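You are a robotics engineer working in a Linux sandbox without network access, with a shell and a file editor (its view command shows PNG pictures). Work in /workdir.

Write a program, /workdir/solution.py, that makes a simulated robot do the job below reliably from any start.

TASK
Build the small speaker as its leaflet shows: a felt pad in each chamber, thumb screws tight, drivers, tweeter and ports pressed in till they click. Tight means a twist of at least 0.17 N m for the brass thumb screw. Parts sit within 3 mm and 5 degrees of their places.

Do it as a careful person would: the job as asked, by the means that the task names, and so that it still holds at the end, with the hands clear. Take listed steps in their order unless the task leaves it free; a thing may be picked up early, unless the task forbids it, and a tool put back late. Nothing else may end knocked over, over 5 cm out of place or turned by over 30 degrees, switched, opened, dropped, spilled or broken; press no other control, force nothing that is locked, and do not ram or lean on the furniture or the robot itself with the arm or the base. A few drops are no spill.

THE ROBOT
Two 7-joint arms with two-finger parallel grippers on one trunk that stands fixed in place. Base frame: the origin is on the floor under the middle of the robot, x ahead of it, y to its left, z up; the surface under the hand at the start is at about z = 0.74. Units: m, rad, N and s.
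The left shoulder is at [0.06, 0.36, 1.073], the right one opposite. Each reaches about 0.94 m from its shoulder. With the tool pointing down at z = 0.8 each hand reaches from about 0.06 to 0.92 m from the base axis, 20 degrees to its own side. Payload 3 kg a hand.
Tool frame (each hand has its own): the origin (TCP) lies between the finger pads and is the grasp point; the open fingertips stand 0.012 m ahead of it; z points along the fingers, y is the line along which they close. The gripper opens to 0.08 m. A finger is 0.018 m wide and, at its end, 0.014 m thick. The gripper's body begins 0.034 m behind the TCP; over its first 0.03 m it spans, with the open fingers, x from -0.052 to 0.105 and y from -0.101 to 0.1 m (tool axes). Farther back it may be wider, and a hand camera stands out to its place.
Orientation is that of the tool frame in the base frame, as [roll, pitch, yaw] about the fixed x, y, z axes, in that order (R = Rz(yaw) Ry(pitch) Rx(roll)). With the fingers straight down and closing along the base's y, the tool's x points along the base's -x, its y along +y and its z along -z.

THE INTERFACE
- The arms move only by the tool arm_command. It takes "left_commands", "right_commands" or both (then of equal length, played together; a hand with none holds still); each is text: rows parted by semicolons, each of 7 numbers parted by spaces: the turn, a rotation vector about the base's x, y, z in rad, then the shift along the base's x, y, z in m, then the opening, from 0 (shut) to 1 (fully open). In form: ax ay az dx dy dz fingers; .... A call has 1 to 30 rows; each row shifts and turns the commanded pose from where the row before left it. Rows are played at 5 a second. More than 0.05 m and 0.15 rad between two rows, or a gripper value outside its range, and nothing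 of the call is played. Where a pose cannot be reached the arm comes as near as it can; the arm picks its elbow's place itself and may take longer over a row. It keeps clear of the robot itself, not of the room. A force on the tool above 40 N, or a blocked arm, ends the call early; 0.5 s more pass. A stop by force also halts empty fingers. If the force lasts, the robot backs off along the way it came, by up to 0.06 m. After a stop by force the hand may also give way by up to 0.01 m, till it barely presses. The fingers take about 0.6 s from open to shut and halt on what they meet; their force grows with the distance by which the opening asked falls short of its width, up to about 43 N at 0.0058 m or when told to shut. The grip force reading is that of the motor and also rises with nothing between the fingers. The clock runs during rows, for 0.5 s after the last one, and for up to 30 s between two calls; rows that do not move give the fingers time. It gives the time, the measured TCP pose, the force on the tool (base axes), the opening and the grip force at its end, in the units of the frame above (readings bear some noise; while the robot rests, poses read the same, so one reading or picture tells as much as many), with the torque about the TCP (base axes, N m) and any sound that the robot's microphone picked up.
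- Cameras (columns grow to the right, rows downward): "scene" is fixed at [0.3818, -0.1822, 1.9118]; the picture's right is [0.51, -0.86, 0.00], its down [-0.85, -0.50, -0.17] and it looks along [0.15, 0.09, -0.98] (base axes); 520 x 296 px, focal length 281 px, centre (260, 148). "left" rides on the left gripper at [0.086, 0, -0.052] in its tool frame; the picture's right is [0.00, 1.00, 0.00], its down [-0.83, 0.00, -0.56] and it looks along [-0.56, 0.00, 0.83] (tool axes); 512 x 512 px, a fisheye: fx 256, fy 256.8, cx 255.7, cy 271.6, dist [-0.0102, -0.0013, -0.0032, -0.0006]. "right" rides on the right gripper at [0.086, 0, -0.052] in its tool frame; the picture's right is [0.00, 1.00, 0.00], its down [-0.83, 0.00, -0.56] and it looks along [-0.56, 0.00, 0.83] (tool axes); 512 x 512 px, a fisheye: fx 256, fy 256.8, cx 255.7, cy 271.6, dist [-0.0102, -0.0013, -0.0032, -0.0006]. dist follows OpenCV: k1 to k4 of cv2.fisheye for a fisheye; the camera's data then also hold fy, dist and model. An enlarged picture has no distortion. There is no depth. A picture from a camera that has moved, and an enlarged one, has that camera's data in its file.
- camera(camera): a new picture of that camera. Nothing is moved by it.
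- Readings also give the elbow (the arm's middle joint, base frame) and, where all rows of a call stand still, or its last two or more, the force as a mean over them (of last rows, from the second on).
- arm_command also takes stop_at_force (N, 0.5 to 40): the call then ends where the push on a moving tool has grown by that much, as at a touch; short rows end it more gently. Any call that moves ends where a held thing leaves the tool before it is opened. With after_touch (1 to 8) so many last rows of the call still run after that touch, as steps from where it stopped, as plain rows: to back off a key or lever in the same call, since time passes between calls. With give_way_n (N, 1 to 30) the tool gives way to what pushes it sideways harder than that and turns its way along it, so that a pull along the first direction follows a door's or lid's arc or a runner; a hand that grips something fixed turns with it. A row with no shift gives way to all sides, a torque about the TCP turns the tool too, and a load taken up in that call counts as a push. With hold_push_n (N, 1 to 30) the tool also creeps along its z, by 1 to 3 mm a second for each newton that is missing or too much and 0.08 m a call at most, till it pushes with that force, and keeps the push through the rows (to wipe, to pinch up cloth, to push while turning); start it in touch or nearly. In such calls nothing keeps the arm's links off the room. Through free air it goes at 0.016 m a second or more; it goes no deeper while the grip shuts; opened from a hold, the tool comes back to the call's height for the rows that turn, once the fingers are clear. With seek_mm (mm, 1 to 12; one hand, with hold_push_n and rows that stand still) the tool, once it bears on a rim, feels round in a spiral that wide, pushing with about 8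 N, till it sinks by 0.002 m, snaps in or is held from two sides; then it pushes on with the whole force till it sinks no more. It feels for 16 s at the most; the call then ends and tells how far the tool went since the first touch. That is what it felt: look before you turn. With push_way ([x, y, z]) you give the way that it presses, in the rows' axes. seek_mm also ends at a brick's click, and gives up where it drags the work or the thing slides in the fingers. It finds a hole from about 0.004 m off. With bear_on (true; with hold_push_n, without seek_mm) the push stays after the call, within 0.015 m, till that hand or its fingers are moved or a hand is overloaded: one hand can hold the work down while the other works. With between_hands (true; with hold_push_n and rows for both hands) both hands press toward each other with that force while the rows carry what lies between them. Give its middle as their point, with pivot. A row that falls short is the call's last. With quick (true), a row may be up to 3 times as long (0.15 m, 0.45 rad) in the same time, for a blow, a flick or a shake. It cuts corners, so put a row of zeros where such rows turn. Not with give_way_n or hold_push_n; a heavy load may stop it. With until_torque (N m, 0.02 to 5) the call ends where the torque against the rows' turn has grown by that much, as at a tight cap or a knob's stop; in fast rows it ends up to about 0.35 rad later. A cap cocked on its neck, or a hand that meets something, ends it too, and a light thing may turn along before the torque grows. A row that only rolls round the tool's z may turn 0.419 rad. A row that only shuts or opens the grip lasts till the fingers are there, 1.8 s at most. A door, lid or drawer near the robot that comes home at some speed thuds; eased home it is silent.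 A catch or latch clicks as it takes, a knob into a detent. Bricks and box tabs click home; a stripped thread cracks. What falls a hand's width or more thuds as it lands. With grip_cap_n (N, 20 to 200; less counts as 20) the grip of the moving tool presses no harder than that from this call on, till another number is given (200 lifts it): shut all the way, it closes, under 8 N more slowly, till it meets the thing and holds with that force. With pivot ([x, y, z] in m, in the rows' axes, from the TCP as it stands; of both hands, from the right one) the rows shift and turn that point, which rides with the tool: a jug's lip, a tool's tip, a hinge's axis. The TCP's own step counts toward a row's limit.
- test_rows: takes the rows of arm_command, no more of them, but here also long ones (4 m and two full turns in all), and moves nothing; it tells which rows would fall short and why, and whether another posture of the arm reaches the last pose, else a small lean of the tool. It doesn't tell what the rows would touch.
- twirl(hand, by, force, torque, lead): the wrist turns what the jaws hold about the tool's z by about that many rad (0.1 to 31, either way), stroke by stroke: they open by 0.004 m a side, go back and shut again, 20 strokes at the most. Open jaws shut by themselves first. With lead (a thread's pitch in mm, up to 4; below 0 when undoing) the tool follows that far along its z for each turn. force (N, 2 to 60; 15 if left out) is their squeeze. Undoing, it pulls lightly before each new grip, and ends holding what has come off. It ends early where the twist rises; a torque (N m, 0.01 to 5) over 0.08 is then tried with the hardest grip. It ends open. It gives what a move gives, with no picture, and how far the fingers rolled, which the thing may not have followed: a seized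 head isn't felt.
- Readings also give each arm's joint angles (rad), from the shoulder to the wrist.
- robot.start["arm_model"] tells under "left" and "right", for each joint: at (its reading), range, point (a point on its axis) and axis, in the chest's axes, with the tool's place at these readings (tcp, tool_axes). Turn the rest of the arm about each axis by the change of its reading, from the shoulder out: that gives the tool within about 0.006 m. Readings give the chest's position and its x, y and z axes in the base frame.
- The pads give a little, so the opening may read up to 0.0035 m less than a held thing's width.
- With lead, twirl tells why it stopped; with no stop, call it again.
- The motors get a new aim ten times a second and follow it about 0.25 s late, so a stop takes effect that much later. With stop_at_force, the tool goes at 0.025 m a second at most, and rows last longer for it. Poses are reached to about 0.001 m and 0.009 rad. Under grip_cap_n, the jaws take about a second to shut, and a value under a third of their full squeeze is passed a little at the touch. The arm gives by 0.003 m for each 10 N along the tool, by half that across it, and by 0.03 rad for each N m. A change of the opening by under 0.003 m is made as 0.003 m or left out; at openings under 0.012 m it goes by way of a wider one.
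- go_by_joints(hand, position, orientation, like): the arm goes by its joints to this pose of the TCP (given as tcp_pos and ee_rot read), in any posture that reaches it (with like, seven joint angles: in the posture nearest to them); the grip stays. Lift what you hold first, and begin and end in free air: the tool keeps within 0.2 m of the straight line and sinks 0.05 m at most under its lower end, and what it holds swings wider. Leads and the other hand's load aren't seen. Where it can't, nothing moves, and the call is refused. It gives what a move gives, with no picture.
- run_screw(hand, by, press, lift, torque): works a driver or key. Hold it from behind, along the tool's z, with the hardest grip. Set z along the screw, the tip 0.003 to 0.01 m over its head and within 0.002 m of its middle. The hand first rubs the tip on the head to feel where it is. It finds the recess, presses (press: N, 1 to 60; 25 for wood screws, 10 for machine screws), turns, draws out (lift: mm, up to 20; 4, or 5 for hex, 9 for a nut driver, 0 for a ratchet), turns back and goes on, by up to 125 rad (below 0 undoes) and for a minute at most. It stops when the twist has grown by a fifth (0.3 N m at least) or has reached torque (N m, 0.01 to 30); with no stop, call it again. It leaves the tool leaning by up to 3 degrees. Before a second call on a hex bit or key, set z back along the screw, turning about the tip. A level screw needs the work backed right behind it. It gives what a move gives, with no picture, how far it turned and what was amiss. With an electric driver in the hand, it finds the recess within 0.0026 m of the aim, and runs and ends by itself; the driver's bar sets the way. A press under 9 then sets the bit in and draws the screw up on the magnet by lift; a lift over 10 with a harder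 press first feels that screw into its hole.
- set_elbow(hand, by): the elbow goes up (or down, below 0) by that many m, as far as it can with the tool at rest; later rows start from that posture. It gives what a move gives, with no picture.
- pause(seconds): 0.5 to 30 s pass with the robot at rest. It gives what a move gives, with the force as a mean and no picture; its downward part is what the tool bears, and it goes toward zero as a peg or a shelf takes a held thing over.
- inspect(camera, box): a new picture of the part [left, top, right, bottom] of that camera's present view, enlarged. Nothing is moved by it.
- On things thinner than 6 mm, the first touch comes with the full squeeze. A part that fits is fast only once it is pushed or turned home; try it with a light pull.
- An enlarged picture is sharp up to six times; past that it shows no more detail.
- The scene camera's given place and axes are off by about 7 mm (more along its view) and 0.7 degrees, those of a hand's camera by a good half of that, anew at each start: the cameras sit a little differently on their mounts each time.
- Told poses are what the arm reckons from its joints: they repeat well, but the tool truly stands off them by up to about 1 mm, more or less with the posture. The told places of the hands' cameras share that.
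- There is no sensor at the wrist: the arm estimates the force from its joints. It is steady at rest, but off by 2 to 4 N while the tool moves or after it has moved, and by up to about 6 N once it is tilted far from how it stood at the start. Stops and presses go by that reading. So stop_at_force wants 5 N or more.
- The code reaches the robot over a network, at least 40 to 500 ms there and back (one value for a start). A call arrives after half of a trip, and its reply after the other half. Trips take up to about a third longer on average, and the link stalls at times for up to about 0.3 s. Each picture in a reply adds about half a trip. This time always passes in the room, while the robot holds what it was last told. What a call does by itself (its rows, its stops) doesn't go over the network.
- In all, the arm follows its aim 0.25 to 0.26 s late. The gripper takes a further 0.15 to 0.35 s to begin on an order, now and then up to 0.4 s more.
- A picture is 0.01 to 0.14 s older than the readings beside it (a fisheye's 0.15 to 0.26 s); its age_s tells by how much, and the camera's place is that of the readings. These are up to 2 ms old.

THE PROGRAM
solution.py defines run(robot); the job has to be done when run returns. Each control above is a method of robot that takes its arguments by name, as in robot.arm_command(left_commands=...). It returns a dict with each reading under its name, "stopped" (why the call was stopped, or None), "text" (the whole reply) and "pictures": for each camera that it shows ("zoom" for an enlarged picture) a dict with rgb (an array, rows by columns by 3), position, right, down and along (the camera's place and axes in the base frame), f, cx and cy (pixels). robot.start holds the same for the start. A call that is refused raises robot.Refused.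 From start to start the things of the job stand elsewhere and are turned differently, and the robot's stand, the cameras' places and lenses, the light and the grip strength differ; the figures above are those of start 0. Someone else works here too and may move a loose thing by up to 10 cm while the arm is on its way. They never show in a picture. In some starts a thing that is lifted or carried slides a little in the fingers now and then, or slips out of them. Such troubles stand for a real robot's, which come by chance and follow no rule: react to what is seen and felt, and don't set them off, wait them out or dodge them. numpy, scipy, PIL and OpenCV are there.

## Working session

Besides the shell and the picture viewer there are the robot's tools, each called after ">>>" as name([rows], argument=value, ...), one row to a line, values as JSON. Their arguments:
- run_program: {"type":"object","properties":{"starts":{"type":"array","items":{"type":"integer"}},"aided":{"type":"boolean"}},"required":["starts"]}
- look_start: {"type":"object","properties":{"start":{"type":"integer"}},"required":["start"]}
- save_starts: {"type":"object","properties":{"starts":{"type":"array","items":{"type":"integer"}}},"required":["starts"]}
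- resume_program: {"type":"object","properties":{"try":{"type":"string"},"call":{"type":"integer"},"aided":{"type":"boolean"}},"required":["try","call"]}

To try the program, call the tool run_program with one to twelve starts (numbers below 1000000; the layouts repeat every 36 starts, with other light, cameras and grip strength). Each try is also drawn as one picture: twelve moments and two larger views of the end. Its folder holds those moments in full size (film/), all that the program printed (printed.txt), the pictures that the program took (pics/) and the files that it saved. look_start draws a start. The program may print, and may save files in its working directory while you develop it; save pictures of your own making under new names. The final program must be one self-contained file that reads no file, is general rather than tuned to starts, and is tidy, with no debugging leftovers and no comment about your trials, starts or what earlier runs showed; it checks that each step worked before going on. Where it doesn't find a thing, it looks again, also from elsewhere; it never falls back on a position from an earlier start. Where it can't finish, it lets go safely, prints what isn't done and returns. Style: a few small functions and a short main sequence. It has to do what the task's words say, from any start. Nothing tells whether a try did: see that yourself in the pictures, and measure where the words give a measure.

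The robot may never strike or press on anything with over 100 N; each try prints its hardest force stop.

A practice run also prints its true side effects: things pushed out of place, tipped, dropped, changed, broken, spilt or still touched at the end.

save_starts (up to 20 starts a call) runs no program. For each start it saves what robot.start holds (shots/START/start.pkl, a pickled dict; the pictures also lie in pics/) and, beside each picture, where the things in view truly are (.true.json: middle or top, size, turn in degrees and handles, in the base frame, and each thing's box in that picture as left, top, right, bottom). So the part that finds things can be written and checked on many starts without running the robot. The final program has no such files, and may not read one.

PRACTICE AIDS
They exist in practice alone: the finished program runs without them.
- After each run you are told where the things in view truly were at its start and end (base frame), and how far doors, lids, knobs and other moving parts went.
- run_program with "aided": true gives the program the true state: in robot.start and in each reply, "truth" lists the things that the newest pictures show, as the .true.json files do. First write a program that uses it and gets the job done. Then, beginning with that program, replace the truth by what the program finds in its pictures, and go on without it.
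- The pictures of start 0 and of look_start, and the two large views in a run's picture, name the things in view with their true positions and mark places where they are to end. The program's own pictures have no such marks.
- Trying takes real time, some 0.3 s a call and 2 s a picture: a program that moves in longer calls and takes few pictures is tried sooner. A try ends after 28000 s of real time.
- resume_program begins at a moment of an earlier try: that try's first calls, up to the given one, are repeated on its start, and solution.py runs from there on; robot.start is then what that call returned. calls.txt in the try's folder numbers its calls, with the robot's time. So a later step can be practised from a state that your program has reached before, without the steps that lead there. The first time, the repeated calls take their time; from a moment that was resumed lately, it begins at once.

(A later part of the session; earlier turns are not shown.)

View /workdir/m.png

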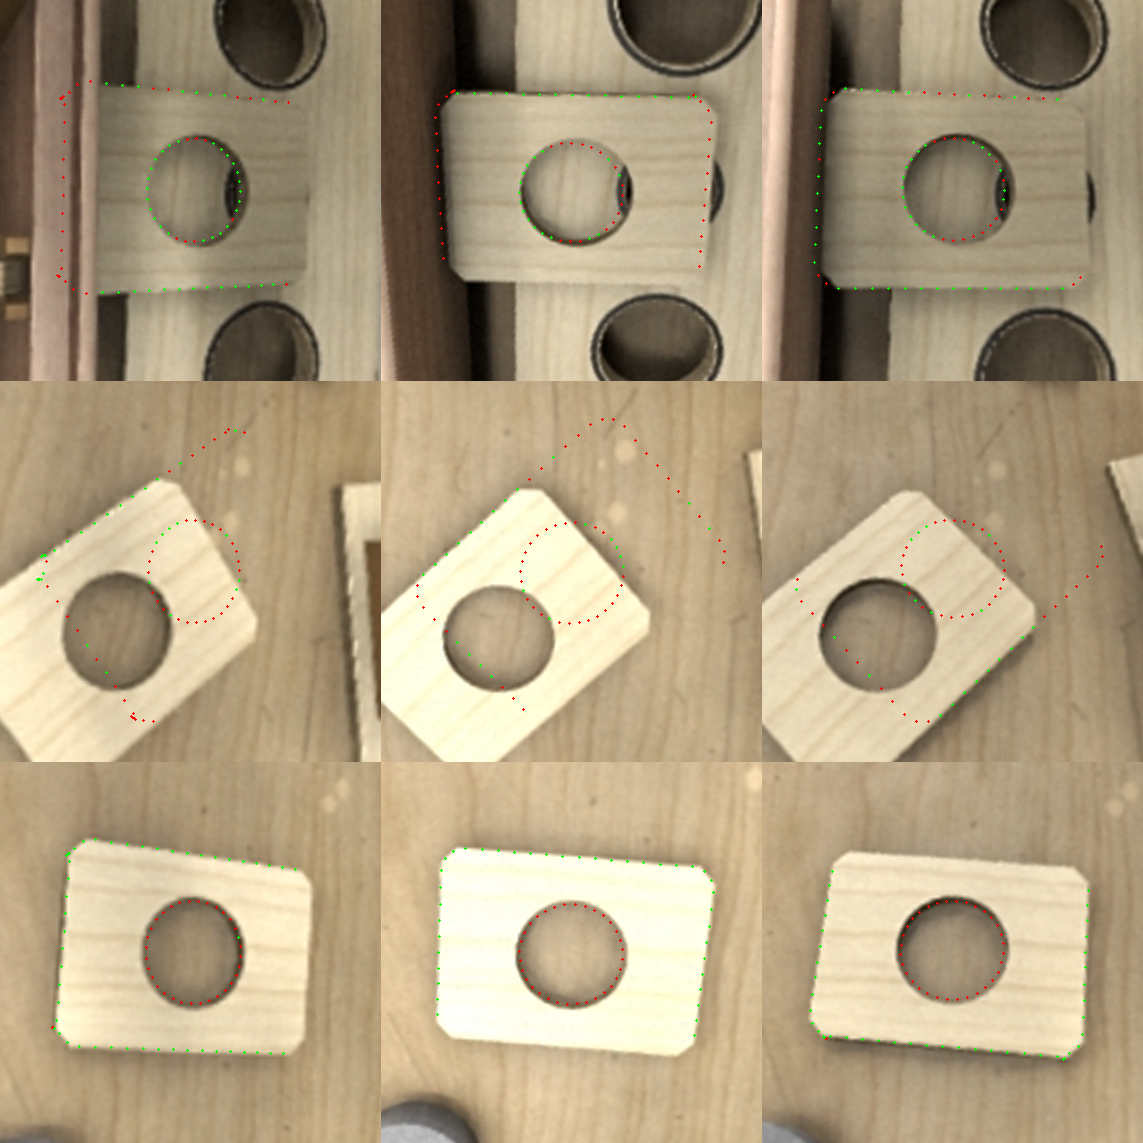

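```bash
cd /workdir && wc -l src/*.py && cat src/d_kinds.py
```

```text
   138 src/a_geom.py
   100 src/b_view.py
   202 src/c_fit.py
   207 src/d_kinds.py
   236 src/e_arm.py
   169 src/f_bench.py
   144 src/g_move.py
   144 src/h_look.py
   258 src/i_carry.py
   190 src/j_steps.py
   119 src/z_dev.py
    10 src/zz_drag.py
    15 src/zz_felt.py
     3 src/zz_late.py
     5 src/zz_late2.py
     6 src/zz_learn.py
    14 src/zz_res.py
  1960 total
# ---------------------------------------------------------------- kinds of things
# A thing's frame lies in its top, with z up as it sits in the speaker.

# How freely a fit may shift and turn a thing that lies flat, that lies anyhow, and that is in the fingers.
FLAT, FREE, HELD = np.array([[1, 1, 0.02, 0.02, 0.02, 1], [1, 1, 1, 1, 1, 1], [1, 0.3, 1, 0.1, 1, 0.01]])

# G is the tool's pose in the part's frame and jaws the opening before the grip.
# With a final grip the part can be put in its seat.
Grip = namedtuple('Grip', 'G width jaws final cost')


def pinches(T, width, depth, yaws, leans, final=False, play=0.02):
    """Grips on the origin of T, which lies this deep ahead of the TCP."""
    return [Grip(T @ backed(tool(0, yaw, np.radians(lean)), depth), width, min(width + play, 0.08),
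                 final and lean > -25, final * abs(lean) / 115) for lean in leans for yaw in yaws]


class Round:
    """A turned part. Its profile lists (stuff, z, radius, z, radius) for each piece; at tilts it can rest."""

    def __init__(self, name, profile, tilts, head, stem=None, good=0.9):
        self.name, self.profile, self.tilts, self.good, self.turns = name, profile, np.radians(tilts), good, compass(24)
        self.pieces = [(stuff, np.r_[circle(a, ra), circle(b, rb)]) for stuff, a, ra, b, rb in profile]
        self.points = np.vstack([hoop for _, ends in self.pieces for hoop in np.linspace(*np.split(ends, 2), 6)])
        self.length = -self.points[:, 2].min()
        self.holds = [head, stem, (0.005 - self.length, stem[1])] if stem else [head]  # (z, width) of the places to grip it
        self.middle = -UP * self.length / 2
        self.size = np.linalg.norm(self.points - self.middle, axis=1).max()
        self.grips = pinches(frame(UP * head[0]), head[1], 0.006, self.turns, range(-50, 41, 10), True)
        if stem:
            self.grips += pinches(frame(UP * stem[0]), stem[1], 0.004, self.turns, range(150, 301, 15))

    def bodies(self, T):
        return [at(T, self.points)]

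    def fit(self, views, T, free, about=None, ground=0):
        """The best pose near T, and how well it agrees with the views."""
        middle = at(T, self.middle)
        about = frame(middle) if about is None else about
        patches = [Patch(v, middle, self.size * 1.2 + 0.008, ground) for v in views]
        steps = free * (free > 0.25) * np.repeat([0.003, 0.003 / self.size], 3)
        moved = nudged(T, climb(lambda x: sum(p.score(self.pieces, nudged(T, x, about)) for p in patches), steps), about)
        agree, seen, area = np.array([(0, 0, 2)] + [p.tally(self.pieces, moved) for p in patches]).T
        return frame(moved[:3, 3], rot(swing(T[:3, 2], moved[:3, 2])) @ T[:3, :3]), agree.sum() / max(seen.sum(), 0.6 * area.max())

    def outline(self, T, eye):
        """The rims and flanks of the part at T that can be seen from the eye, as an edge model."""
        eye, rims = at(inv(T), eye), np.array([piece[1:] for piece in self.profile]).reshape(-1, 2)
        edges = [ring(0, 0, z, r, 0, n=36) for z, r in rims]
        for _, a, ra, b, rb in self.profile:
            if a - b > 0.003 and abs(graze := (rb + (ra - rb) / (a - b) * (eye[2] - b)) / np.hypot(*eye[:2])) < 1:
                for out in (rot(UP * (heading(eye) + side * np.arccos(graze))) @ X for side in (1, -1)):
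                    edges.append(line(out * ra + UP * a, out * rb + UP * b, step=0.002))
        edges = np.vstack(edges)
        x, y, z = np.linspace(edges[:, :3], edges[:, :3] + 0.07 * unit(eye - edges[:, :3]), 71)[1:].T
        return turned(edges[(np.hypot(x, y) > np.interp(z, *rims[::-1].T, 0, 0) - 0.0002).all(1)], T)

    def in_hand(self, view, T, about, ground):
        """Like fit, for a part that may have slid in the jaws of the tool at about."""
        return slide(view, lambda *where: (edges := self.outline(*where))[edges[:, 2] > ground], T, about)

    def guesses(self, views, plane, half):
        """Likely poses on a level plane, or sunk into a hole in it."""
        points = grid(shifted(plane, UP * self.length * 0.4), half, 0.003)
        likeness, total = 0, 1e-6
        for view in views:
            signs, clear = view.signs(points, blur=15)
            like = np.max([signs.get(stuff, -clear) for stuff, _ in self.pieces], 0).clip(0)
            likeness, total = likeness + like * view.worth(points) ** 2, total + clear * view.worth(points) ** 2
        near, far = (cv2.GaussianBlur(likeness / total, (0, 0), k * self.size / 0.003) for k in (0.4, 1.2))
        for i in peaks(near - far - 0.04, 16, 5):
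            spot = np.r_[points[i][:2], plane[2, 3]]
            for tilt in self.tilts:
                for yaw in compass(8 if np.sin(tilt) > 0.2 else 1):
                    T = level(0, 0, 0, yaw) @ frame(turn=Y * tilt) @ frame(-self.middle)
                    yield shifted(T, spot - UP * at(T, self.points)[:, 2].min())
            if spot[2] > TABLE + 0.02:
                yield from (frame(spot + UP * proud) for proud in (0.014, 0.01))


class Soft(Round):
    """A turned part that the jaws squash."""

    def in_hand(self, view, T, about, ground):
        squash = about @ np.diag([0.93, 0.7, 1, 1]) @ inv(about)
        outline = lambda T, eye: turned(self.outline(T, at(np.linalg.inv(squash), eye)), squash)
        T, merit = trace([view], outline, shifted(T, -about[:3, 1] * (inv(about) @ T)[1, 3]), 0.009)
        return T, merit + 0.35


class Plate:
    """A thing with straight edges, in a box from low to high. Its faces list the ways that it may lie:
    the turn from upright, the height of its top face over the ground, and that face's edges."""

    def __init__(self, name, low, high, edges, faces=None, grips=(), good=0.55, shade='light', shown=0.6):
        self.name, self.edges, self.grips, self.good, self.shade, self.shown = name, edges, list(grips), good, shade, shown
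        self.low, self.high, self.points, self.turns, self.tilts = low, high, block(low, high), compass(2), [0]
        self.holds = []
        self.middle, self.size, self.length = np.add(low, high) / 2, dist(low, high) / 2, -low[2]
        self.faces = faces or [(frame(), self.length, edges)]

    def bodies(self, T):
        return tiles(T, self.low, self.high)

    def fit(self, views, T, free, about=None, ground=0):
        about = frame(at(T, self.middle)) if about is None else about
        spread = free * np.repeat([0.008, 0.008 / self.size], 3)
        x, share = fit_edges(views, self.edges, lambda x: nudged(T, x, about), spread, 0.005, self.shade, self.shown)
        return nudged(T, x, about), share

    def fit_near(self, views, T, free=FLAT):
        """Like fit, but also from beside T, since one edge is easily taken for the next. A far fit counts for less."""
        fits, steps = [], np.linspace(-0.014, 0.014, 5)
        for shift in sorted(product(steps, steps, [0]), key=np.linalg.norm):
            seen, merit = self.fit(views, T @ frame(shift), free)
            fits.append((seen, merit - 5 * max(dist(seen[:2, 3], T[:2, 3]) - 0.003, 0)))
            if fits[-1][1] > 0.9:
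                break
        return max(fits, key=lambda fit: fit[1])

    def in_hand(self, view, T, about, ground):
        moves = [0 * HELD] + [way * size * np.eye(6)[k] for k, size in ((0, 0.006), (2, 0.006), (4, 0.2)) for way in (1, -1)]
        fits = [self.fit([view], nudged(T, move, about), HELD, about) for move in moves]
        return max(((seen, merit - 8 * max(dist(seen[:3, 3], T[:3, 3]) - 0.006, 0) - 0.3 * angle(seen[:3, 2], T[:3, 2]))
                    for seen, merit in fits), key=lambda fit: fit[1])

    def guesses(self, views, plane, half):
        for lying, height, edges in self.faces:
            yaws = np.arange(0, PI, 0.003 / self.size)
            for T in sweep(views, edges, shifted(plane, UP * height), half, yaws, self.shade):
                yield T @ lying


def brace_edges():
    corners = np.array([[0.0455, 0.038], [0.0515, 0.032]])
    half = np.r_[corners, corners[::-1] * [1, -1]]
    outline = np.insert(np.r_[half, -half], 1, 0, axis=1) - UP * 0.038
    edges = [turned(ring(0, 0, 0.0045, 0.02, 0), frame(-UP * 0.038, X * side * PI / 2)) for side in (1, -1)]
    for a, b in zip(outline, np.roll(outline, -1, 0)):
        out = unit(np.cross(b - a, Y))
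        edges += [line(a + side * 0.0045, b + side * 0.0045, face=unit(0.5 * side + out), step=0.006) for side in (Y, -Y)]
        edges += [line(end - Y * 0.003, end + Y * 0.003, face=out, step=0.0014) for end in (a, b)]
    return np.vstack(edges)


def brace_grips():
    """Across its top edge, or from either face between the window and an end, a corner or a long side."""
    grips = pinches(frame(-UP * 0.006), 0.009, 0, compass(2), range(-20, 31, 10), True)
    edges = cycle(((0.0515, 0), (0.059, 1), (0.038, 0.2), (0.059, 1)))  # how far from the middle, and the grip's cost
    for side, (turn, (edge, cost)) in product((1, -1), zip(compass(8), edges)):
        T = frame(-UP * 0.038, X * side * PI / 2) @ level(0, 0, 0, turn) @ frame(X * (edge + 0.02) / 2)
        grips += [grip._replace(cost=cost) for grip in pinches(T, edge - 0.02, 0.009, (PI / 2, -PI / 2), (0, 15, 30), play=0.014)]
    return grips


SCREW_SEATS = [(x * 0.131, y * 0.041) for x, y in ((1, 1), (1, -1), (-1, -1), (-1, 1))]
HOLES = [(0, 0.0215), (0.074, 0.029), (-0.074, 0.029), (0.1275, 0.016), (-0.1275, 0.016)]  # place, gasket radius

CABINET = Plate('cabinet', (-0.16, -0.07, -0.1), (0.16, 0.07, 0), np.vstack(
    [ring(x, y, -0.012, 0.0028) for x, y in SCREW_SEATS]
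    + [oblong(0.1426, 0.0527, -0.012, 1, cut=0.026), oblong(0.1531, 0.0632, 0, 1, wall=-1),
       oblong(0.1531, 0.0632, -0.012, -1, wall=-1)]), good=0.7, shown=0.4,
    faces=[(frame(), 0.1, np.vstack([oblong(0.15, 0.06, 0, 0) + RED, oblong(0.145, 0.055, 0, 0) + RED, oblong(0.162, 0.072, 0, 0) - RED]
                                    + [ring(x, y, 0, 0.005, 0) - RED / 2 for x, y in SCREW_SEATS]))])
BAFFLE = Plate('baffle', (-0.152, -0.062, -0.012), (0.152, 0.062, 0), np.vstack(
    [ring(x, y, 0, 0.003) for x, y in SCREW_SEATS] + [ring(x, 0, 0, r) for x, r in HOLES]
    + [oblong(0.152, 0.062, 0, -1, step=0.007)]), shown=0.3, grips=[
    grip for x in (0.0329, -0.0329)
    for grip in pinches(frame((x, 0, -0.005)), 0.034, 0.006, (PI / 2, -PI / 2), range(-20, 31, 5), True, 0.012)])
BRACE = Plate('brace', (-0.0515, -0.0045, -0.076), (0.0515, 0.0045, 0), brace_edges(), grips=brace_grips(), faces=[
    (frame(), 0.085, oblong(0.0455, 0.0045, 0, -1, cut=0)),
    (frame((0, -0.038, -0.0045), X * PI / 2), 0.009, np.r_[oblong(0.0515, 0.038, 0, -1), ring(0, 0, 0, 0.02)])])
HOLDER = Plate('holder', (-0.085, -0.0425, -0.025), (0.085, 0.0425, 0), oblong(0.085, 0.0425, 0, -1), good=0.75)
LEAFLET = Plate('leaflet', (-0.21, 0, 0), (0.21, 0.002, 0.002), np.vstack(
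    [line(-X * 0.21, X * 0.21, Y, step=0.008)] + [line(s * 0.21, s * 0.21 + [0, -0.05, 0.1], s) for s in (X, -X)]), shade='warmth')

FELT = Soft('felt pad', [('grey', 0, 0.027, 0, 0.027), ('black', 0, 0.027, -0.02, 0.027)], (0, 90), head=(-0.01, 0.054))
SCREW = Round('thumb screw', [('brass', 0, 0.0105, -0.011, 0.0105), ('brass', -0.011, 0.0065, -0.0148, 0.0065),
                              ('brass', -0.0148, 0.0024, -0.031, 0.0024)],
              (90, 69, 180), head=(-0.005, 0.022), stem=(-0.0265, 0.005), good=0.68)
DRIVER = Round('driver', [('brass', 0.001, 0.019, 0.001, 0.019), ('black', 0, 0.03, -0.01, 0.03),
                          ('black', -0.01, 0.025, -0.029, 0.02), ('black', -0.029, 0.022, -0.043, 0.022)],
               (0, 76, 180), head=(-0.005, 0.06), stem=(-0.036, 0.044))
TWEETER = Round('tweeter', [('black', 0.0005, 0.0117, 0.0005, 0.0117), ('mirror', 0, 0.0215, 0, 0.0215),
                            ('mirror', -0.001, 0.023, -0.009, 0.023), ('mirror', -0.009, 0.0225, -0.009, 0.0225),
                            ('mirror', -0.009, 0.016, -0.0265, 0.016), ('mirror', -0.0265, 0.0155, -0.0265, 0.0155)],
                (0, 67, 180), head=(-0.005, 0.046), stem=(-0.024, 0.033), good=1.0)
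PORT = Round('port', [('black', 0, 0.0152, -0.0006, 0.0165), ('black', -0.0006, 0.0165, -0.0092, 0.0165),
                      ('black', -0.0092, 0.0121, -0.0515, 0.011), ('black', -0.0515, 0.0095, -0.0515, 0.0095)],
             (83, 0, 180), head=(-0.004, 0.034), stem=(-0.033, 0.024))


def distinct(kind, found):
    """Of (merit, pose) pairs that lie at one place only the best; best first."""
    kept = []
    for merit, T in sorted(found, key=lambda pair: -pair[0]):
        if all(dist(at(T, kind.middle), at(other, kind.middle)) > max(0.02, kind.size / 2) for _, other in kept):
            kept.append((merit, T))
    return kept


def find(kind, views, plane, half, handicap=lambda T: 0):
    """All that looks like this kind on a level plane, as (merit, pose), best first."""
    fits = [kind.fit(best_views(views, at(T, kind.middle)), T, FLAT, ground=plane[2, 3]) for T in kind.guesses(views, plane, half)]
    return distinct(kind, [(merit - handicap(T), T) for T, merit in fits])
```

```bash
cd /workdir && cat src/i_carry.py
```

```text
# ---------------------------------------------------------------- fetching a part

def picks(bench, arm, T, grips, margin):
    """Yields (cost, grip) for the grips that the arm can take on the part at T, if need be a little higher."""
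    grips = grips + [g._replace(jaws=g.width + 0.009, cost=g.cost + 1) for g in grips if g.width]
    poses, shapes, costs = [T @ g.G for g in grips], [whole_hand(g.jaws) for g in grips], [g.cost for g in grips]
    for cost, i, pose in options(bench, arm, poses, shapes, costs, 0.005, margin):
        yield cost, grips[i]._replace(G=inv(T) @ pose)


def slants():
    """Orientations of a tool that points more or less down, with its jaws nearly level."""
    leans = np.radians([-46, -40, -33, -25, -14, 0, 14, 25, 33, 40, 46, 52])
    return [rot(UP * yaw) @ rot(X * side) @ tool(0, 0, lean)[:3, :3]
            for yaw, lean, side in product(compass(36), leans, (0, 0.17, -0.17, 0.33, -0.33))]


def rough_grips(kind, T, aside):
    """Grips on a small part from all sides, good only for moving it; the jaws draw it in from so far aside.

    Skew ones and those that barely reach it cost more."""
    grips = []
    for R, (hold, _), short in product(slants(), kind.holds, (0, 0.005, 0.01)):
        G = inv(T) @ backed(frame(at(T, UP * hold) - unit(R[:, 2] * [1, 1, 0]) * short, R), 0.002)
        x, y, z = at(inv(G), kind.points).T
        passed, pinched = y[(np.abs(x) < 0.018) & (z < 0.015)], y[(np.abs(x) < 0.008) & (z < 0.008)]
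        if z.min() > -0.031 and len(pinched) and (jaws := round(np.ptp(passed) + 0.009 + 2 * abs(aside), 3)) <= 0.08:
            cost = 4 * abs(G[2, 1]) + 150 * short + 300 * (np.ptp(passed) - np.ptp(pinched))
            grips.append(Grip(G @ frame(Y * ((passed.min() + passed.max()) / 2 + aside)), 0, jaws, False, cost))
    return grips


def depth(kind, seat):
    """How far below the rim the seated part ends."""
    return kind.length - seat[2, 3]


def placings(bench, arm, kind, held, jaws, seats):
    """Yields (cost, seat, turned seat) for the ways in which the arm can put a part that it holds so."""
    ways = [(seat, seat @ level(0, 0, 0, turn)) for seat in seats for turn in kind.turns]
    poses = [bench.cabinet @ turned_seat @ inv(held) for _, turned_seat in ways]
    costs = [3 * dist(at(T, X * 0.086)[:2], bench.cabinet[:2, 3]) for T in poses]
    slack = max(0.006, depth(kind, seats[0]) - 0.012)
    for cost, i, _ in options(bench, arm, poses, [whole_hand(round(jaws, 3))] * len(poses), costs, slack):
        yield cost, *ways[i]


def apart(first, second):
    """Whether two hands can have these grips at once."""
    a, b = ([at(grip.G, piece) for width in (grip.width, grip.jaws) for piece in hand(width)[:6]]
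            + [at(grip.G, np.vstack(hand(0)[6:]))] for grip in (first, second))
    gap = lambda p, q: cKDTree(np.vstack(p)).query(np.vstack(q), distance_upper_bound=0.02)[0].min()
    return gap(a[-1:], b) > 0.009 and gap(a, b[-1:]) > 0.009 and gap(a, b) > 0.003


def retreat(giving, taking):
    """The poses through which the giving hand draws back from the taking one."""
    return [shifted(backed(giving, back), 0.6 * min(back, 0.05) * taking[:3, 2]) for back in (0.017, 0.034, 0.05, 0.07, 0.09)]


def meeting(bench, giver, first, second):
    """A pose of the part, over a free place, at which the other hand can take it over; or None."""
    taker, relief = bench.other(giver), bench.relief(0.02)
    across = unit(first.G[:3, 2] - second.G[:3, 2])
    down = unit(np.cross(np.cross(across, first.G[:3, 2] + second.G[:3, 2] - 0.05 * first.G[:3, 0]), across))
    side = Y * np.sign(taker.home[1, 3])
    R = np.c_[side, -UP, np.cross(side, -UP)] @ np.array([across, down, np.cross(across, down)])
    shape = np.vstack([at(backed(grip.G, back), whole_hand(grip.jaws)) for grip in (first, second) for back in (0, 0.09)])
    poses = []
    for (k, spot), yaw, pitch in product(enumerate(bench.free_spots()[::7]), (0, 0.5, -0.5), (0, -0.4)):
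        P = frame(spot, rot(UP * yaw) @ rot(Y * pitch) @ R)
        rise = lift(np.maximum(relief, TABLE + 0.04), at(P, shape)) + 0.025
        poses.append((20 * rise + abs(yaw) + abs(pitch) + 4 * abs(spot[1]) + 0.025 * k, shifted(P, UP * rise)))
    for _, P in sorted(poses, key=lambda pose: pose[0]):
        giving, taking = P @ first.G, P @ second.G
        if P[2, 3] < 1.1 and reaches(giver, giving, relief, 0.1) and reaches(taker, taking, relief, 0.1):
            if len(drift(giver, giver.chain.posture(giving)[0], way := retreat(giving, taking), relief)) == len(way):
                return P
    return None


def plan(bench, kind, T, seats):
    """Which arm takes the part with which grip, and the second grip and the meeting if it is handed over; or None.

    Without seats, any grip that moves the part will do."""
    failures, dice = bench.failures(kind, T), np.random.default_rng(len(bench.in_vain))

    def best(grips, n, margin=0.003):
        grips = [grip._replace(cost=grip.cost + failures * dice.random()) for grip in grips]  # not the same way again
        found = [(cost, arm, grip) for arm in bench.arms for cost, grip in islice(picks(bench, arm, T, grips, margin), n)]
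        return sorted(found, key=lambda pick: pick[0])

    def seating(arm, grip):
        return next(placings(bench, arm, kind, inv(grip.G), grip.width + 0.01, seats), [np.inf])[0]

    finals = [grip for grip in kind.grips if grip.final and seats]
    cost, arm, grip = min([(cost + seating(arm, grip), arm, grip) for cost, arm, grip in best(finals, 5)]
                          + [(np.inf, None, None)], key=lambda way: way[0])
    if cost < np.inf:
        return arm, grip, None
    others = best([grip for grip in kind.grips if not grip.final], 6)
    for _, arm, grip in others if kind is not FELT else []:
        seconds = (g for g in sorted(finals, key=lambda g: g.G[2, 2]) if angle(g.G[:3, 2], grip.G[:3, 2]) > 1.2 and apart(grip, g))
        for second in islice(seconds, 3):
            if seating(bench.other(arm), second) < np.inf and (P := meeting(bench, arm, grip, second)) is not None:
                return arm, grip, (second, P)
    rough = lambda aside: best(rough_grips(kind, T, aside), 1, 0.001)
    for _, arm, grip in best(kind.grips, 1) or rough(0) or rough(0.012) or rough(-0.012):
        return arm, grip._replace(final=False), None
    return None


def drag(bench, kind, T):
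    """Draws a part that no hand can grip inward and into the open, with the shut fingertips pressed on its top."""
    points, shut, relief, near = at(T, kind.points), whole_hand(0), bench.relief(0), bench.relief(0.06)
    top = points[points[:, 2] > points[:, 2].max() - 0.002].mean(0)
    blocked = lambda way: max(lift(relief, points + np.linspace(0, way, 8)[1:, None]).max(), 0)
    rated = [(100 * blocked(way) + 10 * lift(near, points + way) + 20 * dist((top + way)[:2], (0.54, 0)), way) for way in circle(0, 0.06, 16)]
    ways, poses, costs = [], [], []
    for (cost, way), R, beyond in product(sorted(rated, key=lambda pair: pair[0])[:5], slants(), (0.004, 0)):
        lowest = np.r_[np.clip(-5 * R[2, :2], -1, 1) * (0.009, 0.014), 0.012]
        ways.append(way)
        poses.append(frame(top - beyond * unit(way) - R @ lowest, R))
        costs.append(cost - 300 * beyond)
    swept = lambda: (np.r_[shut, shut + way @ pose[:3, :3]] for way, pose in zip(ways, poses))
    arm, i, goal = cheapest([(arm, options(bench, arm, poses, swept(), costs)) for arm in bench.arms], f'the {kind.name}')
    arm.jaws = 0
    travel(bench, arm, shifted(goal, UP * 0.02), [goal])
    arm.feel(shifted(goal, -UP * 0.006), force=6)
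    arm.play(STILL * 3, **PUSH_DOWN)
    arm.follow([shifted(arm.aim, ways[i])], pace=0.003, **PUSH_DOWN)
    arm.follow([shifted(arm.aim, UP * 0.04)])


def pick(bench, arm, kind, T, grip):
    """Takes the part at T, after a last look that it is still there."""
    arm.jaws = grip.jaws
    travel(bench, arm, backed(T @ grip.G, 0.05), [T @ grip.G])
    bottom = at(T, kind.points)[:, 2].min()
    seen, merit = kind.fit(bench.masked([arm.zoom(kind, T)], bottom, 0.8 * kind.length), T, FLAT)
    if merit < 0.35 or dist(at(seen, kind.middle), at(T, kind.middle)) > 0.015:
        raise Mishap(f'the {kind.name} is no longer there')
    T = seen if isinstance(kind, Plate) else T  # one view does not place a round part better than three did
    goal = T @ grip.G
    arm.move(backed(goal, 0.025))
    arm.feel(goal)
    if dist(arm.p, goal[:3, 3]) > 0.004:
        raise Mishap(f'the hand met something on its way to the {kind.name}')
    arm.grasp(kind, T, grip)
    arm.feel(shifted(arm.aim, 0.03 * (T[:3, 2] if T[2, 2] > 0.75 else UP)), force=5.5 if T[2, 3] > RIM else 15)
    if arm.stopped:
        arm.feel(goal)
        arm.release()
        raise Mishap(f'the {kind.name} is stuck')


def hand_over(bench, giver, first, second, P):
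    """Passes the load, at the pose P, to the other hand, which it returns."""
    taker, kind = bench.other(giver), giver.load
    travel(bench, giver, P @ inv(giver.held), retreat(P @ inv(giver.held), P @ second.G))
    giver.check_load()
    if angle(P[:3, 2], (giver.T @ giver.held)[:3, 2]) > 0.12:
        first = first._replace(G=inv(giver.held))
        if not apart(first, second) or (P := meeting(bench, giver, first, second)) is None:
            raise Mishap(f'the {kind.name} has turned in the fingers')
        return hand_over(bench, giver, first, second, P)
    P = giver.T @ giver.held
    taker.jaws, goal = second.jaws, P @ second.G
    travel(bench, taker, backed(goal, 0.06), [goal], alone=False)
    taker.move(backed(goal, 0.02))
    taker.feel(goal)
    giver.play(STILL[:1], giver.aim)
    taker.grasp(kind, P, second)
    giver.release(0.01)
    giver.let_go_at = None
    giver.move(*retreat(giver.aim, goal))
    park(bench, giver)
    taker.play(STILL[:1], taker.aim)  # its reading tells whether the part is still there
    return taker


def lay_down(bench, arm):
    """Puts the load down on a free place, tilted as nearly as can be the way it is best picked up."""
    shape, kind, poses, costs = arm.shape(), arm.load, [], []
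    for (k, spot), yaw, lean in product(enumerate(bench.free_spots()[:60:6]), compass(8), np.radians(range(-20, 51, 10))):
        T = tool(spot, yaw, lean)
        poses.append(shifted(T, UP * (TABLE - at(T @ arm.held, kind.points)[:, 2].min())))
        costs.append(0.15 * k + 5 * abs(angle((T @ arm.held)[:3, 2], UP) - kind.tilts[0]))
    costs += np.random.default_rng(int(1e5 * arm.p[2])).random(len(poses))
    _, _, T = cheapest([(arm, options(bench, arm, poses, [shape] * len(poses), costs, 0.03, 0.015))], 'a free place')
    travel(bench, arm, shifted(T, UP * 0.02))
    arm.feel(shifted(T, -UP * 0.003), force=6)
    arm.release(0.01)


def set_aside(bench, arm):
    """Lays the load down, and notes and returns its pose there."""
    leads = bench.leads.setdefault(arm.load, [])
    lay_down(bench, arm)
    leads.insert(0, arm.let_go_at)
    arm.let_go_at = None
    return leads[0]


def make_room(bench, spot):
    """Moves a loose part from beside the spot to a free place."""
    views = look_round(bench, spot)
    for kind in (DRIVER, PORT, TWEETER, FELT, SCREW):
        for merit, T in bench.search(kind, views, spot, 0.12):
            if merit > kind.good and 0.03 < dist(at(T, kind.middle), spot) < 0.12 and T[2, 3] < RIM - 0.03:
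                bench.single_out(kind, T, views)
                if way := plan(bench, kind, T, []):
                    pick(bench, way[0], kind, T, way[1])
                    return bench.mark(kind, set_aside(bench, way[0]), True)
                bench.mark(kind, T, True)
    raise Mishap('no room can be made for the hand')


def free_part(bench, kind, T):
    """Makes a part that no hand can grip easier to get at. It goes to the end of the queue."""
    try:
        if T[2, 3] > RIM - 0.03:
            raise Mishap(f'no hand gets to the {kind.name}')
        with suppress(Mishap):
            return drag(bench, kind, T)
        bench.mark(kind, T, True)
        make_room(bench, at(T, kind.middle))
    finally:
        bench.leads[kind].append(T)


def in_a_seat(bench, T, seats):
    gaps = [np.abs(T[:3, 3] - at(bench.cabinet, seat[:3, 3])) for seat in seats]
    return T[2, 2] > 0.98 and any((gap < (0.03, 0.03, 0.007)).all() for gap in gaps)


def fetch(bench, kind, seats):
    """Returns an arm that holds a part of this kind ready for one of the seats. An awkward one is first laid down elsewhere."""
    for _ in range(4):
        T = locate(bench, kind)
        if not (way := plan(bench, kind, T, seats)):
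            free_part(bench, kind, T)
            continue
        arm, grip, passing = way
        arm.let_go_at = T
        bench.in_vain.append((kind.name, at(T, kind.middle)))
        if in_a_seat(bench, T, seats) and bench.failures(kind, T) < 2:
            raise Mishap(f'the {kind.name} may need only finishing')
        pick(bench, arm, kind, T, grip)
        bench.in_vain.pop()
        if passing:
            return hand_over(bench, arm, grip, *passing)
        if grip.final:
            return arm
        set_aside(bench, arm)
    raise Mishap(f'no good grip on the {kind.name} was found')
```

```bash
cd /workdir && cat t113.py; echo ------; cat t111.py; echo -----; cat t107.py; echo ----; cat lib.py
```

```text
from lib import *
R=Run(34,34); fs=[f for f in sorted(glob.glob(R.d+'pics/*.png'),key=lambda f:int(os.path.basename(f).split('_')[0])) if int(os.path.basename(f).split('_')[0])>0]
print(len(fs),len(R.calls),os.path.basename(fs[0]),R.calls[0])
ims=[]; S=[]
for ns,spot,z in (((23,25,27),(0.715,0.066),0.774),((57,59,61),(0.50,0.29),0.74),((179,181,183),(0.43,0.316),0.74)):
    b=R.at(ns[0]); b.leads[BRACE]=[]; views=[R.view(n) for n in ns]; m,T=[f for f in b.search(BRACE,views,np.r_[spot,z],0.1) if abs(f[1][2,3]-z-0.0045)<0.005][0]; print(round(m,2),show(T)); S.append((ns,T))
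    for v in views:
        E=turned(BRACE.edges,T); seen,ok,uv,nr,nf=edge_hits(v,E,0.0015,'light'); ok=ok&(np.abs(((v.project(E[:,:3])-uv)*nr).sum(1))<1)
        im,to=crop(v,v.rgb,at(T,BRACE.middle),0.075,190)
        for p,o in zip(to(E[seen,:3]),ok[seen]): cv2.circle(im,tuple(p.round().astype(int).tolist()),1,(0,255,0) if o else (255,0,0),-1)
        ims.append(im)
tile(ims,3); pickle.dump(S,open('flat.pkl','wb'))
ims=[]
for ns,T in S[1:]:
    for n in ns:
        v=R.view(n); F=T@frame(-UP*0.038,X*PI/2); F=F if F[2,2]>0 else T@frame(-UP*0.038,-X*PI/2); F=shifted(F,UP*0.0045)
        g=v.sample(v.shade['light'],grid(F,0.06,0.0002)); c=g.shape[0]//2
        def edges(p):
            d=np.gradient(cv2.GaussianBlur(p[None],(0,0),2)[0]); out=[]
            for lo,hi,s in ((-60,-30,1),(-28,-14,-1),(14,28,1),(30,60,-1)):
                a,b=c+lo*5,c+hi*5; out.append((a+np.argmax(s*d[a:b])-c)/5)
            return out
        print(n,'along',edges(g[c-5:c+5].mean(0)),'across',edges(g[:,c-5:c+5].mean(1)))
------
from lib import *
R=Run(32,34); b=R.at(81)
for ns,spot in (((102,104,106),(0.716,0.066,0.779)),):
    print([(round(m,2),at(T,BRACE.middle).round(3),np.degrees(angle(T[:3,2],UP)).round()) for m,T in b.search(BRACE,[R.view(n) for n in ns],np.array(spot),0.13)[:3]])
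-----
from lib import *
import time as tm
rng=np.random.default_rng(int(sys.argv[1])); res=[]
seats=LEAFLET_STEPS[0][1]
for s in [int(a) for a in sys.argv[2:]]:
    R=Run(32,s); b=R.at(0); a0=b.leads[BRACE].pop(0); b.clutter[np.linalg.norm(MAP[...,:2]-a0[:2,3],axis=2)<0.046]=False
    arm=b.arms[0]; arm.load=BRACE; arm.aim=tool(a0[:3,3],PI); rel=b.relief(0)
    corners=route(b,arm,tool(at(b.cabinet,seats[0][:3,3]),PI)); arm.load=None
    way=np.vstack([np.linspace(p,q,int(dist(p,q)/0.01)+2) for p,q in zip(corners,corners[1:])])
    n=0
    for _ in range(300):
        xy=way[rng.integers(len(way))]+rng.normal(0,0.04,2); T=level(*xy,0,rng.uniform(0,2*PI))@frame((0,-0.038,0.0045),X*PI/2)
        h=under(rel,at(T,BRACE.points)); 
        if h.max()>0.8 or (h>h.max()-0.002).mean()<0.6 or abs(h.max()-0.78)<1e-4: continue
        T=shifted(T,UP*h.max()); w=plan(b,BRACE,T,seats); n+=1
        res.append('NONE' if w is None else 'pass' if w[2] else 'lay'); c=at(T,BRACE.middle)
        if w is None: print(s,'NONE',c.round(3),'in cab frame',at(inv(b.cabinet),c)[:2].round(3),'yaw',np.degrees(heading((inv(b.cabinet)@T)[:3,0])).round())
        if n==6: break
print({k:res.count(k) for k in set(res)})
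----
import glob,json,pickle,sys,os,warnings
from PIL import Image
for f in sorted(glob.glob('/workdir/src/[a-w]_*.py')): exec(compile(open(f).read(),f,'exec'))
np.set_printoptions(precision=4, suppress=True, linewidth=220)
def load(f):
    f=f.replace('.png','')
    p=json.load(open(f+'.json')); p['rgb']=np.array(Image.open(f+'.png').convert('RGB')); return p
def show(T):
    return f"{T[:3,3].round(4)} yaw {np.degrees(heading(T[:3,0])):.2f} z {T[:3,2].round(3)}"
def tile(ims,cols,out='m.png'):
    w=max(i.shape[1] for i in ims);h=max(i.shape[0] for i in ims)
    W=np.zeros((h*((len(ims)+cols-1)//cols),w*cols,3),np.uint8)
    for k,i in enumerate(ims):
        if i.ndim==2: i=np.dstack([i]*3)
        W[h*(k//cols):h*(k//cols)+i.shape[0],w*(k%cols):w*(k%cols)+i.shape[1]]=np.clip(i,0,255)
    Image.fromarray(W).save(out)
def crop(v,rgb,point,half,n=100):
    "upright crop + function that maps 3d points into it"
    T=along(point,point-v.eye); im=cv2.remap(rgb,*[a.astype(np.float32).copy() for a in np.moveaxis(v.project(grid(T,half,half/n)),-1,0)],cv2.INTER_CUBIC)
    f=dist(point,v.eye)*n/half
    def to(P):
        c=(P-v.eye)@T[:3,:3]; return c[:,:2]/c[:,2:]*f+n
    return im,to

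import re
class Run:
    "views and bench of a logged run, by call number"
    def __init__(s,run,start):
        s.d=f'/workdir/runs/{run:03d}_start{start}/' ; s.log=open(s.d+'log.txt').read().split('\n')
        fs=[f for f in sorted(glob.glob(s.d+'pics/*.png'),key=lambda f:int(os.path.basename(f).split('_')[0])) if not os.path.basename(f).startswith('000_')]
        s.calls=[];op={'left':.08,'right':.08};P={}
        for l in s.log:
            m=re.match(r'  #(\d+) (camera|inspect) (\w+)',l)
            if m: s.calls.append((int(m[1]),m[2],m[3],op[m[3]]))
            for h,w in re.findall(r' ([LR]) p\[[^]]*\] F\[[^]]*\] w([\d.]+)',l): op['left' if h=='L' else 'right']=float(w)
        s.files={c[0]:(f,)+c[1:] for c,f in zip(s.calls,fs)}
        s.states=sorted(int(f.split('_')[-1][:-4]) for f in glob.glob(s.d+'state_[0-9]*.pkl'))
        s.at(0)
    def at(s,n):
        k=max([k for k in s.states if k<=n],default=s.states[0] if s.states else 'learn')
        s.st=st=pickle.load(open(s.d+f'state_{k}.pkl','rb'))
        class R: start=st['start']
        s.bench=b=Bench([Arm(R,'left'),Arm(R,'right')])
        K={k.name:k for k in (BRACE,FELT,BAFFLE,SCREW,DRIVER,TWEETER,PORT)}
        d=dict(st['bench']); d['leads']={K[k]:v for k,v in d['leads'].items()}; d['fitted']=[(K[k],x) for k,x in d['fitted']]
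        b.__dict__.update(d)
        L=[re.search(r"'\[(.*?)\] yaw (\S+)",l) for l in s.log if l.startswith('> best_found leaflet')][-2:]
        if len(L)==2: b.tall=[x for m in L for x in easel(level(*np.array(m[1].split(),float)[:2],TABLE,np.radians(float(m[2]))))]
        for a,(m,w) in zip(b.arms,st['cams']): a.camera.mount,a.camera.wood=m,w
        b.arms[0].camera.offset=st.get('offset',np.zeros(3))
        return b
    def view(s,n):
        f,ctl,side,w=s.files[n]; arm=s.bench.arms[side=='right']; p=load(f); v=View(p,arm.camera)
        if ctl=='camera': v.clear[415:]=0; T=v.told@inv(arm.perch)
        else:
            pos=[l for l in s.log if (m:=re.match(r'  #(\d+) .* [LR] p\[',l)) and int(m[1])<n and f' {side[0].upper()} p[' in l][-1]
            q=np.array(eval(pos.split(' || ')[1])); T=arm.chain.forward(q)[0]; T[:3,3]=v.told[:3,3]-T[:3,:3]@arm.perch[:3,3]
            m=re.search(r'rot(\[[^]]*\])',pos)
            if m: T=frame(eval(re.search(r'p(\[[^]]*\])',pos)[1]),Rotation.from_euler('xyz',eval(m[1])).as_matrix())
        T=shifted(T,arm.camera.offset); v=v.without(*(at(T,piece) for piece in hand(round(w,3))[:6])); v.rgb=p['rgb']; v.tool=T; v.arm=arm
        return v
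    def truth(s,n):
        return pickle.load(open(s.d+'truths.pkl','rb'))[n]
def draw(v,pts,k=2,col=(0,255,0),im=None):
    im=cv2.resize(v.rgb,None,fx=k,fy=k,interpolation=cv2.INTER_CUBIC) if im is None else im
    for u in v.project(pts): cv2.circle(im,tuple((k*u+(k-1)/2).round().astype(int).tolist()),1,col,-1)
    return im
```

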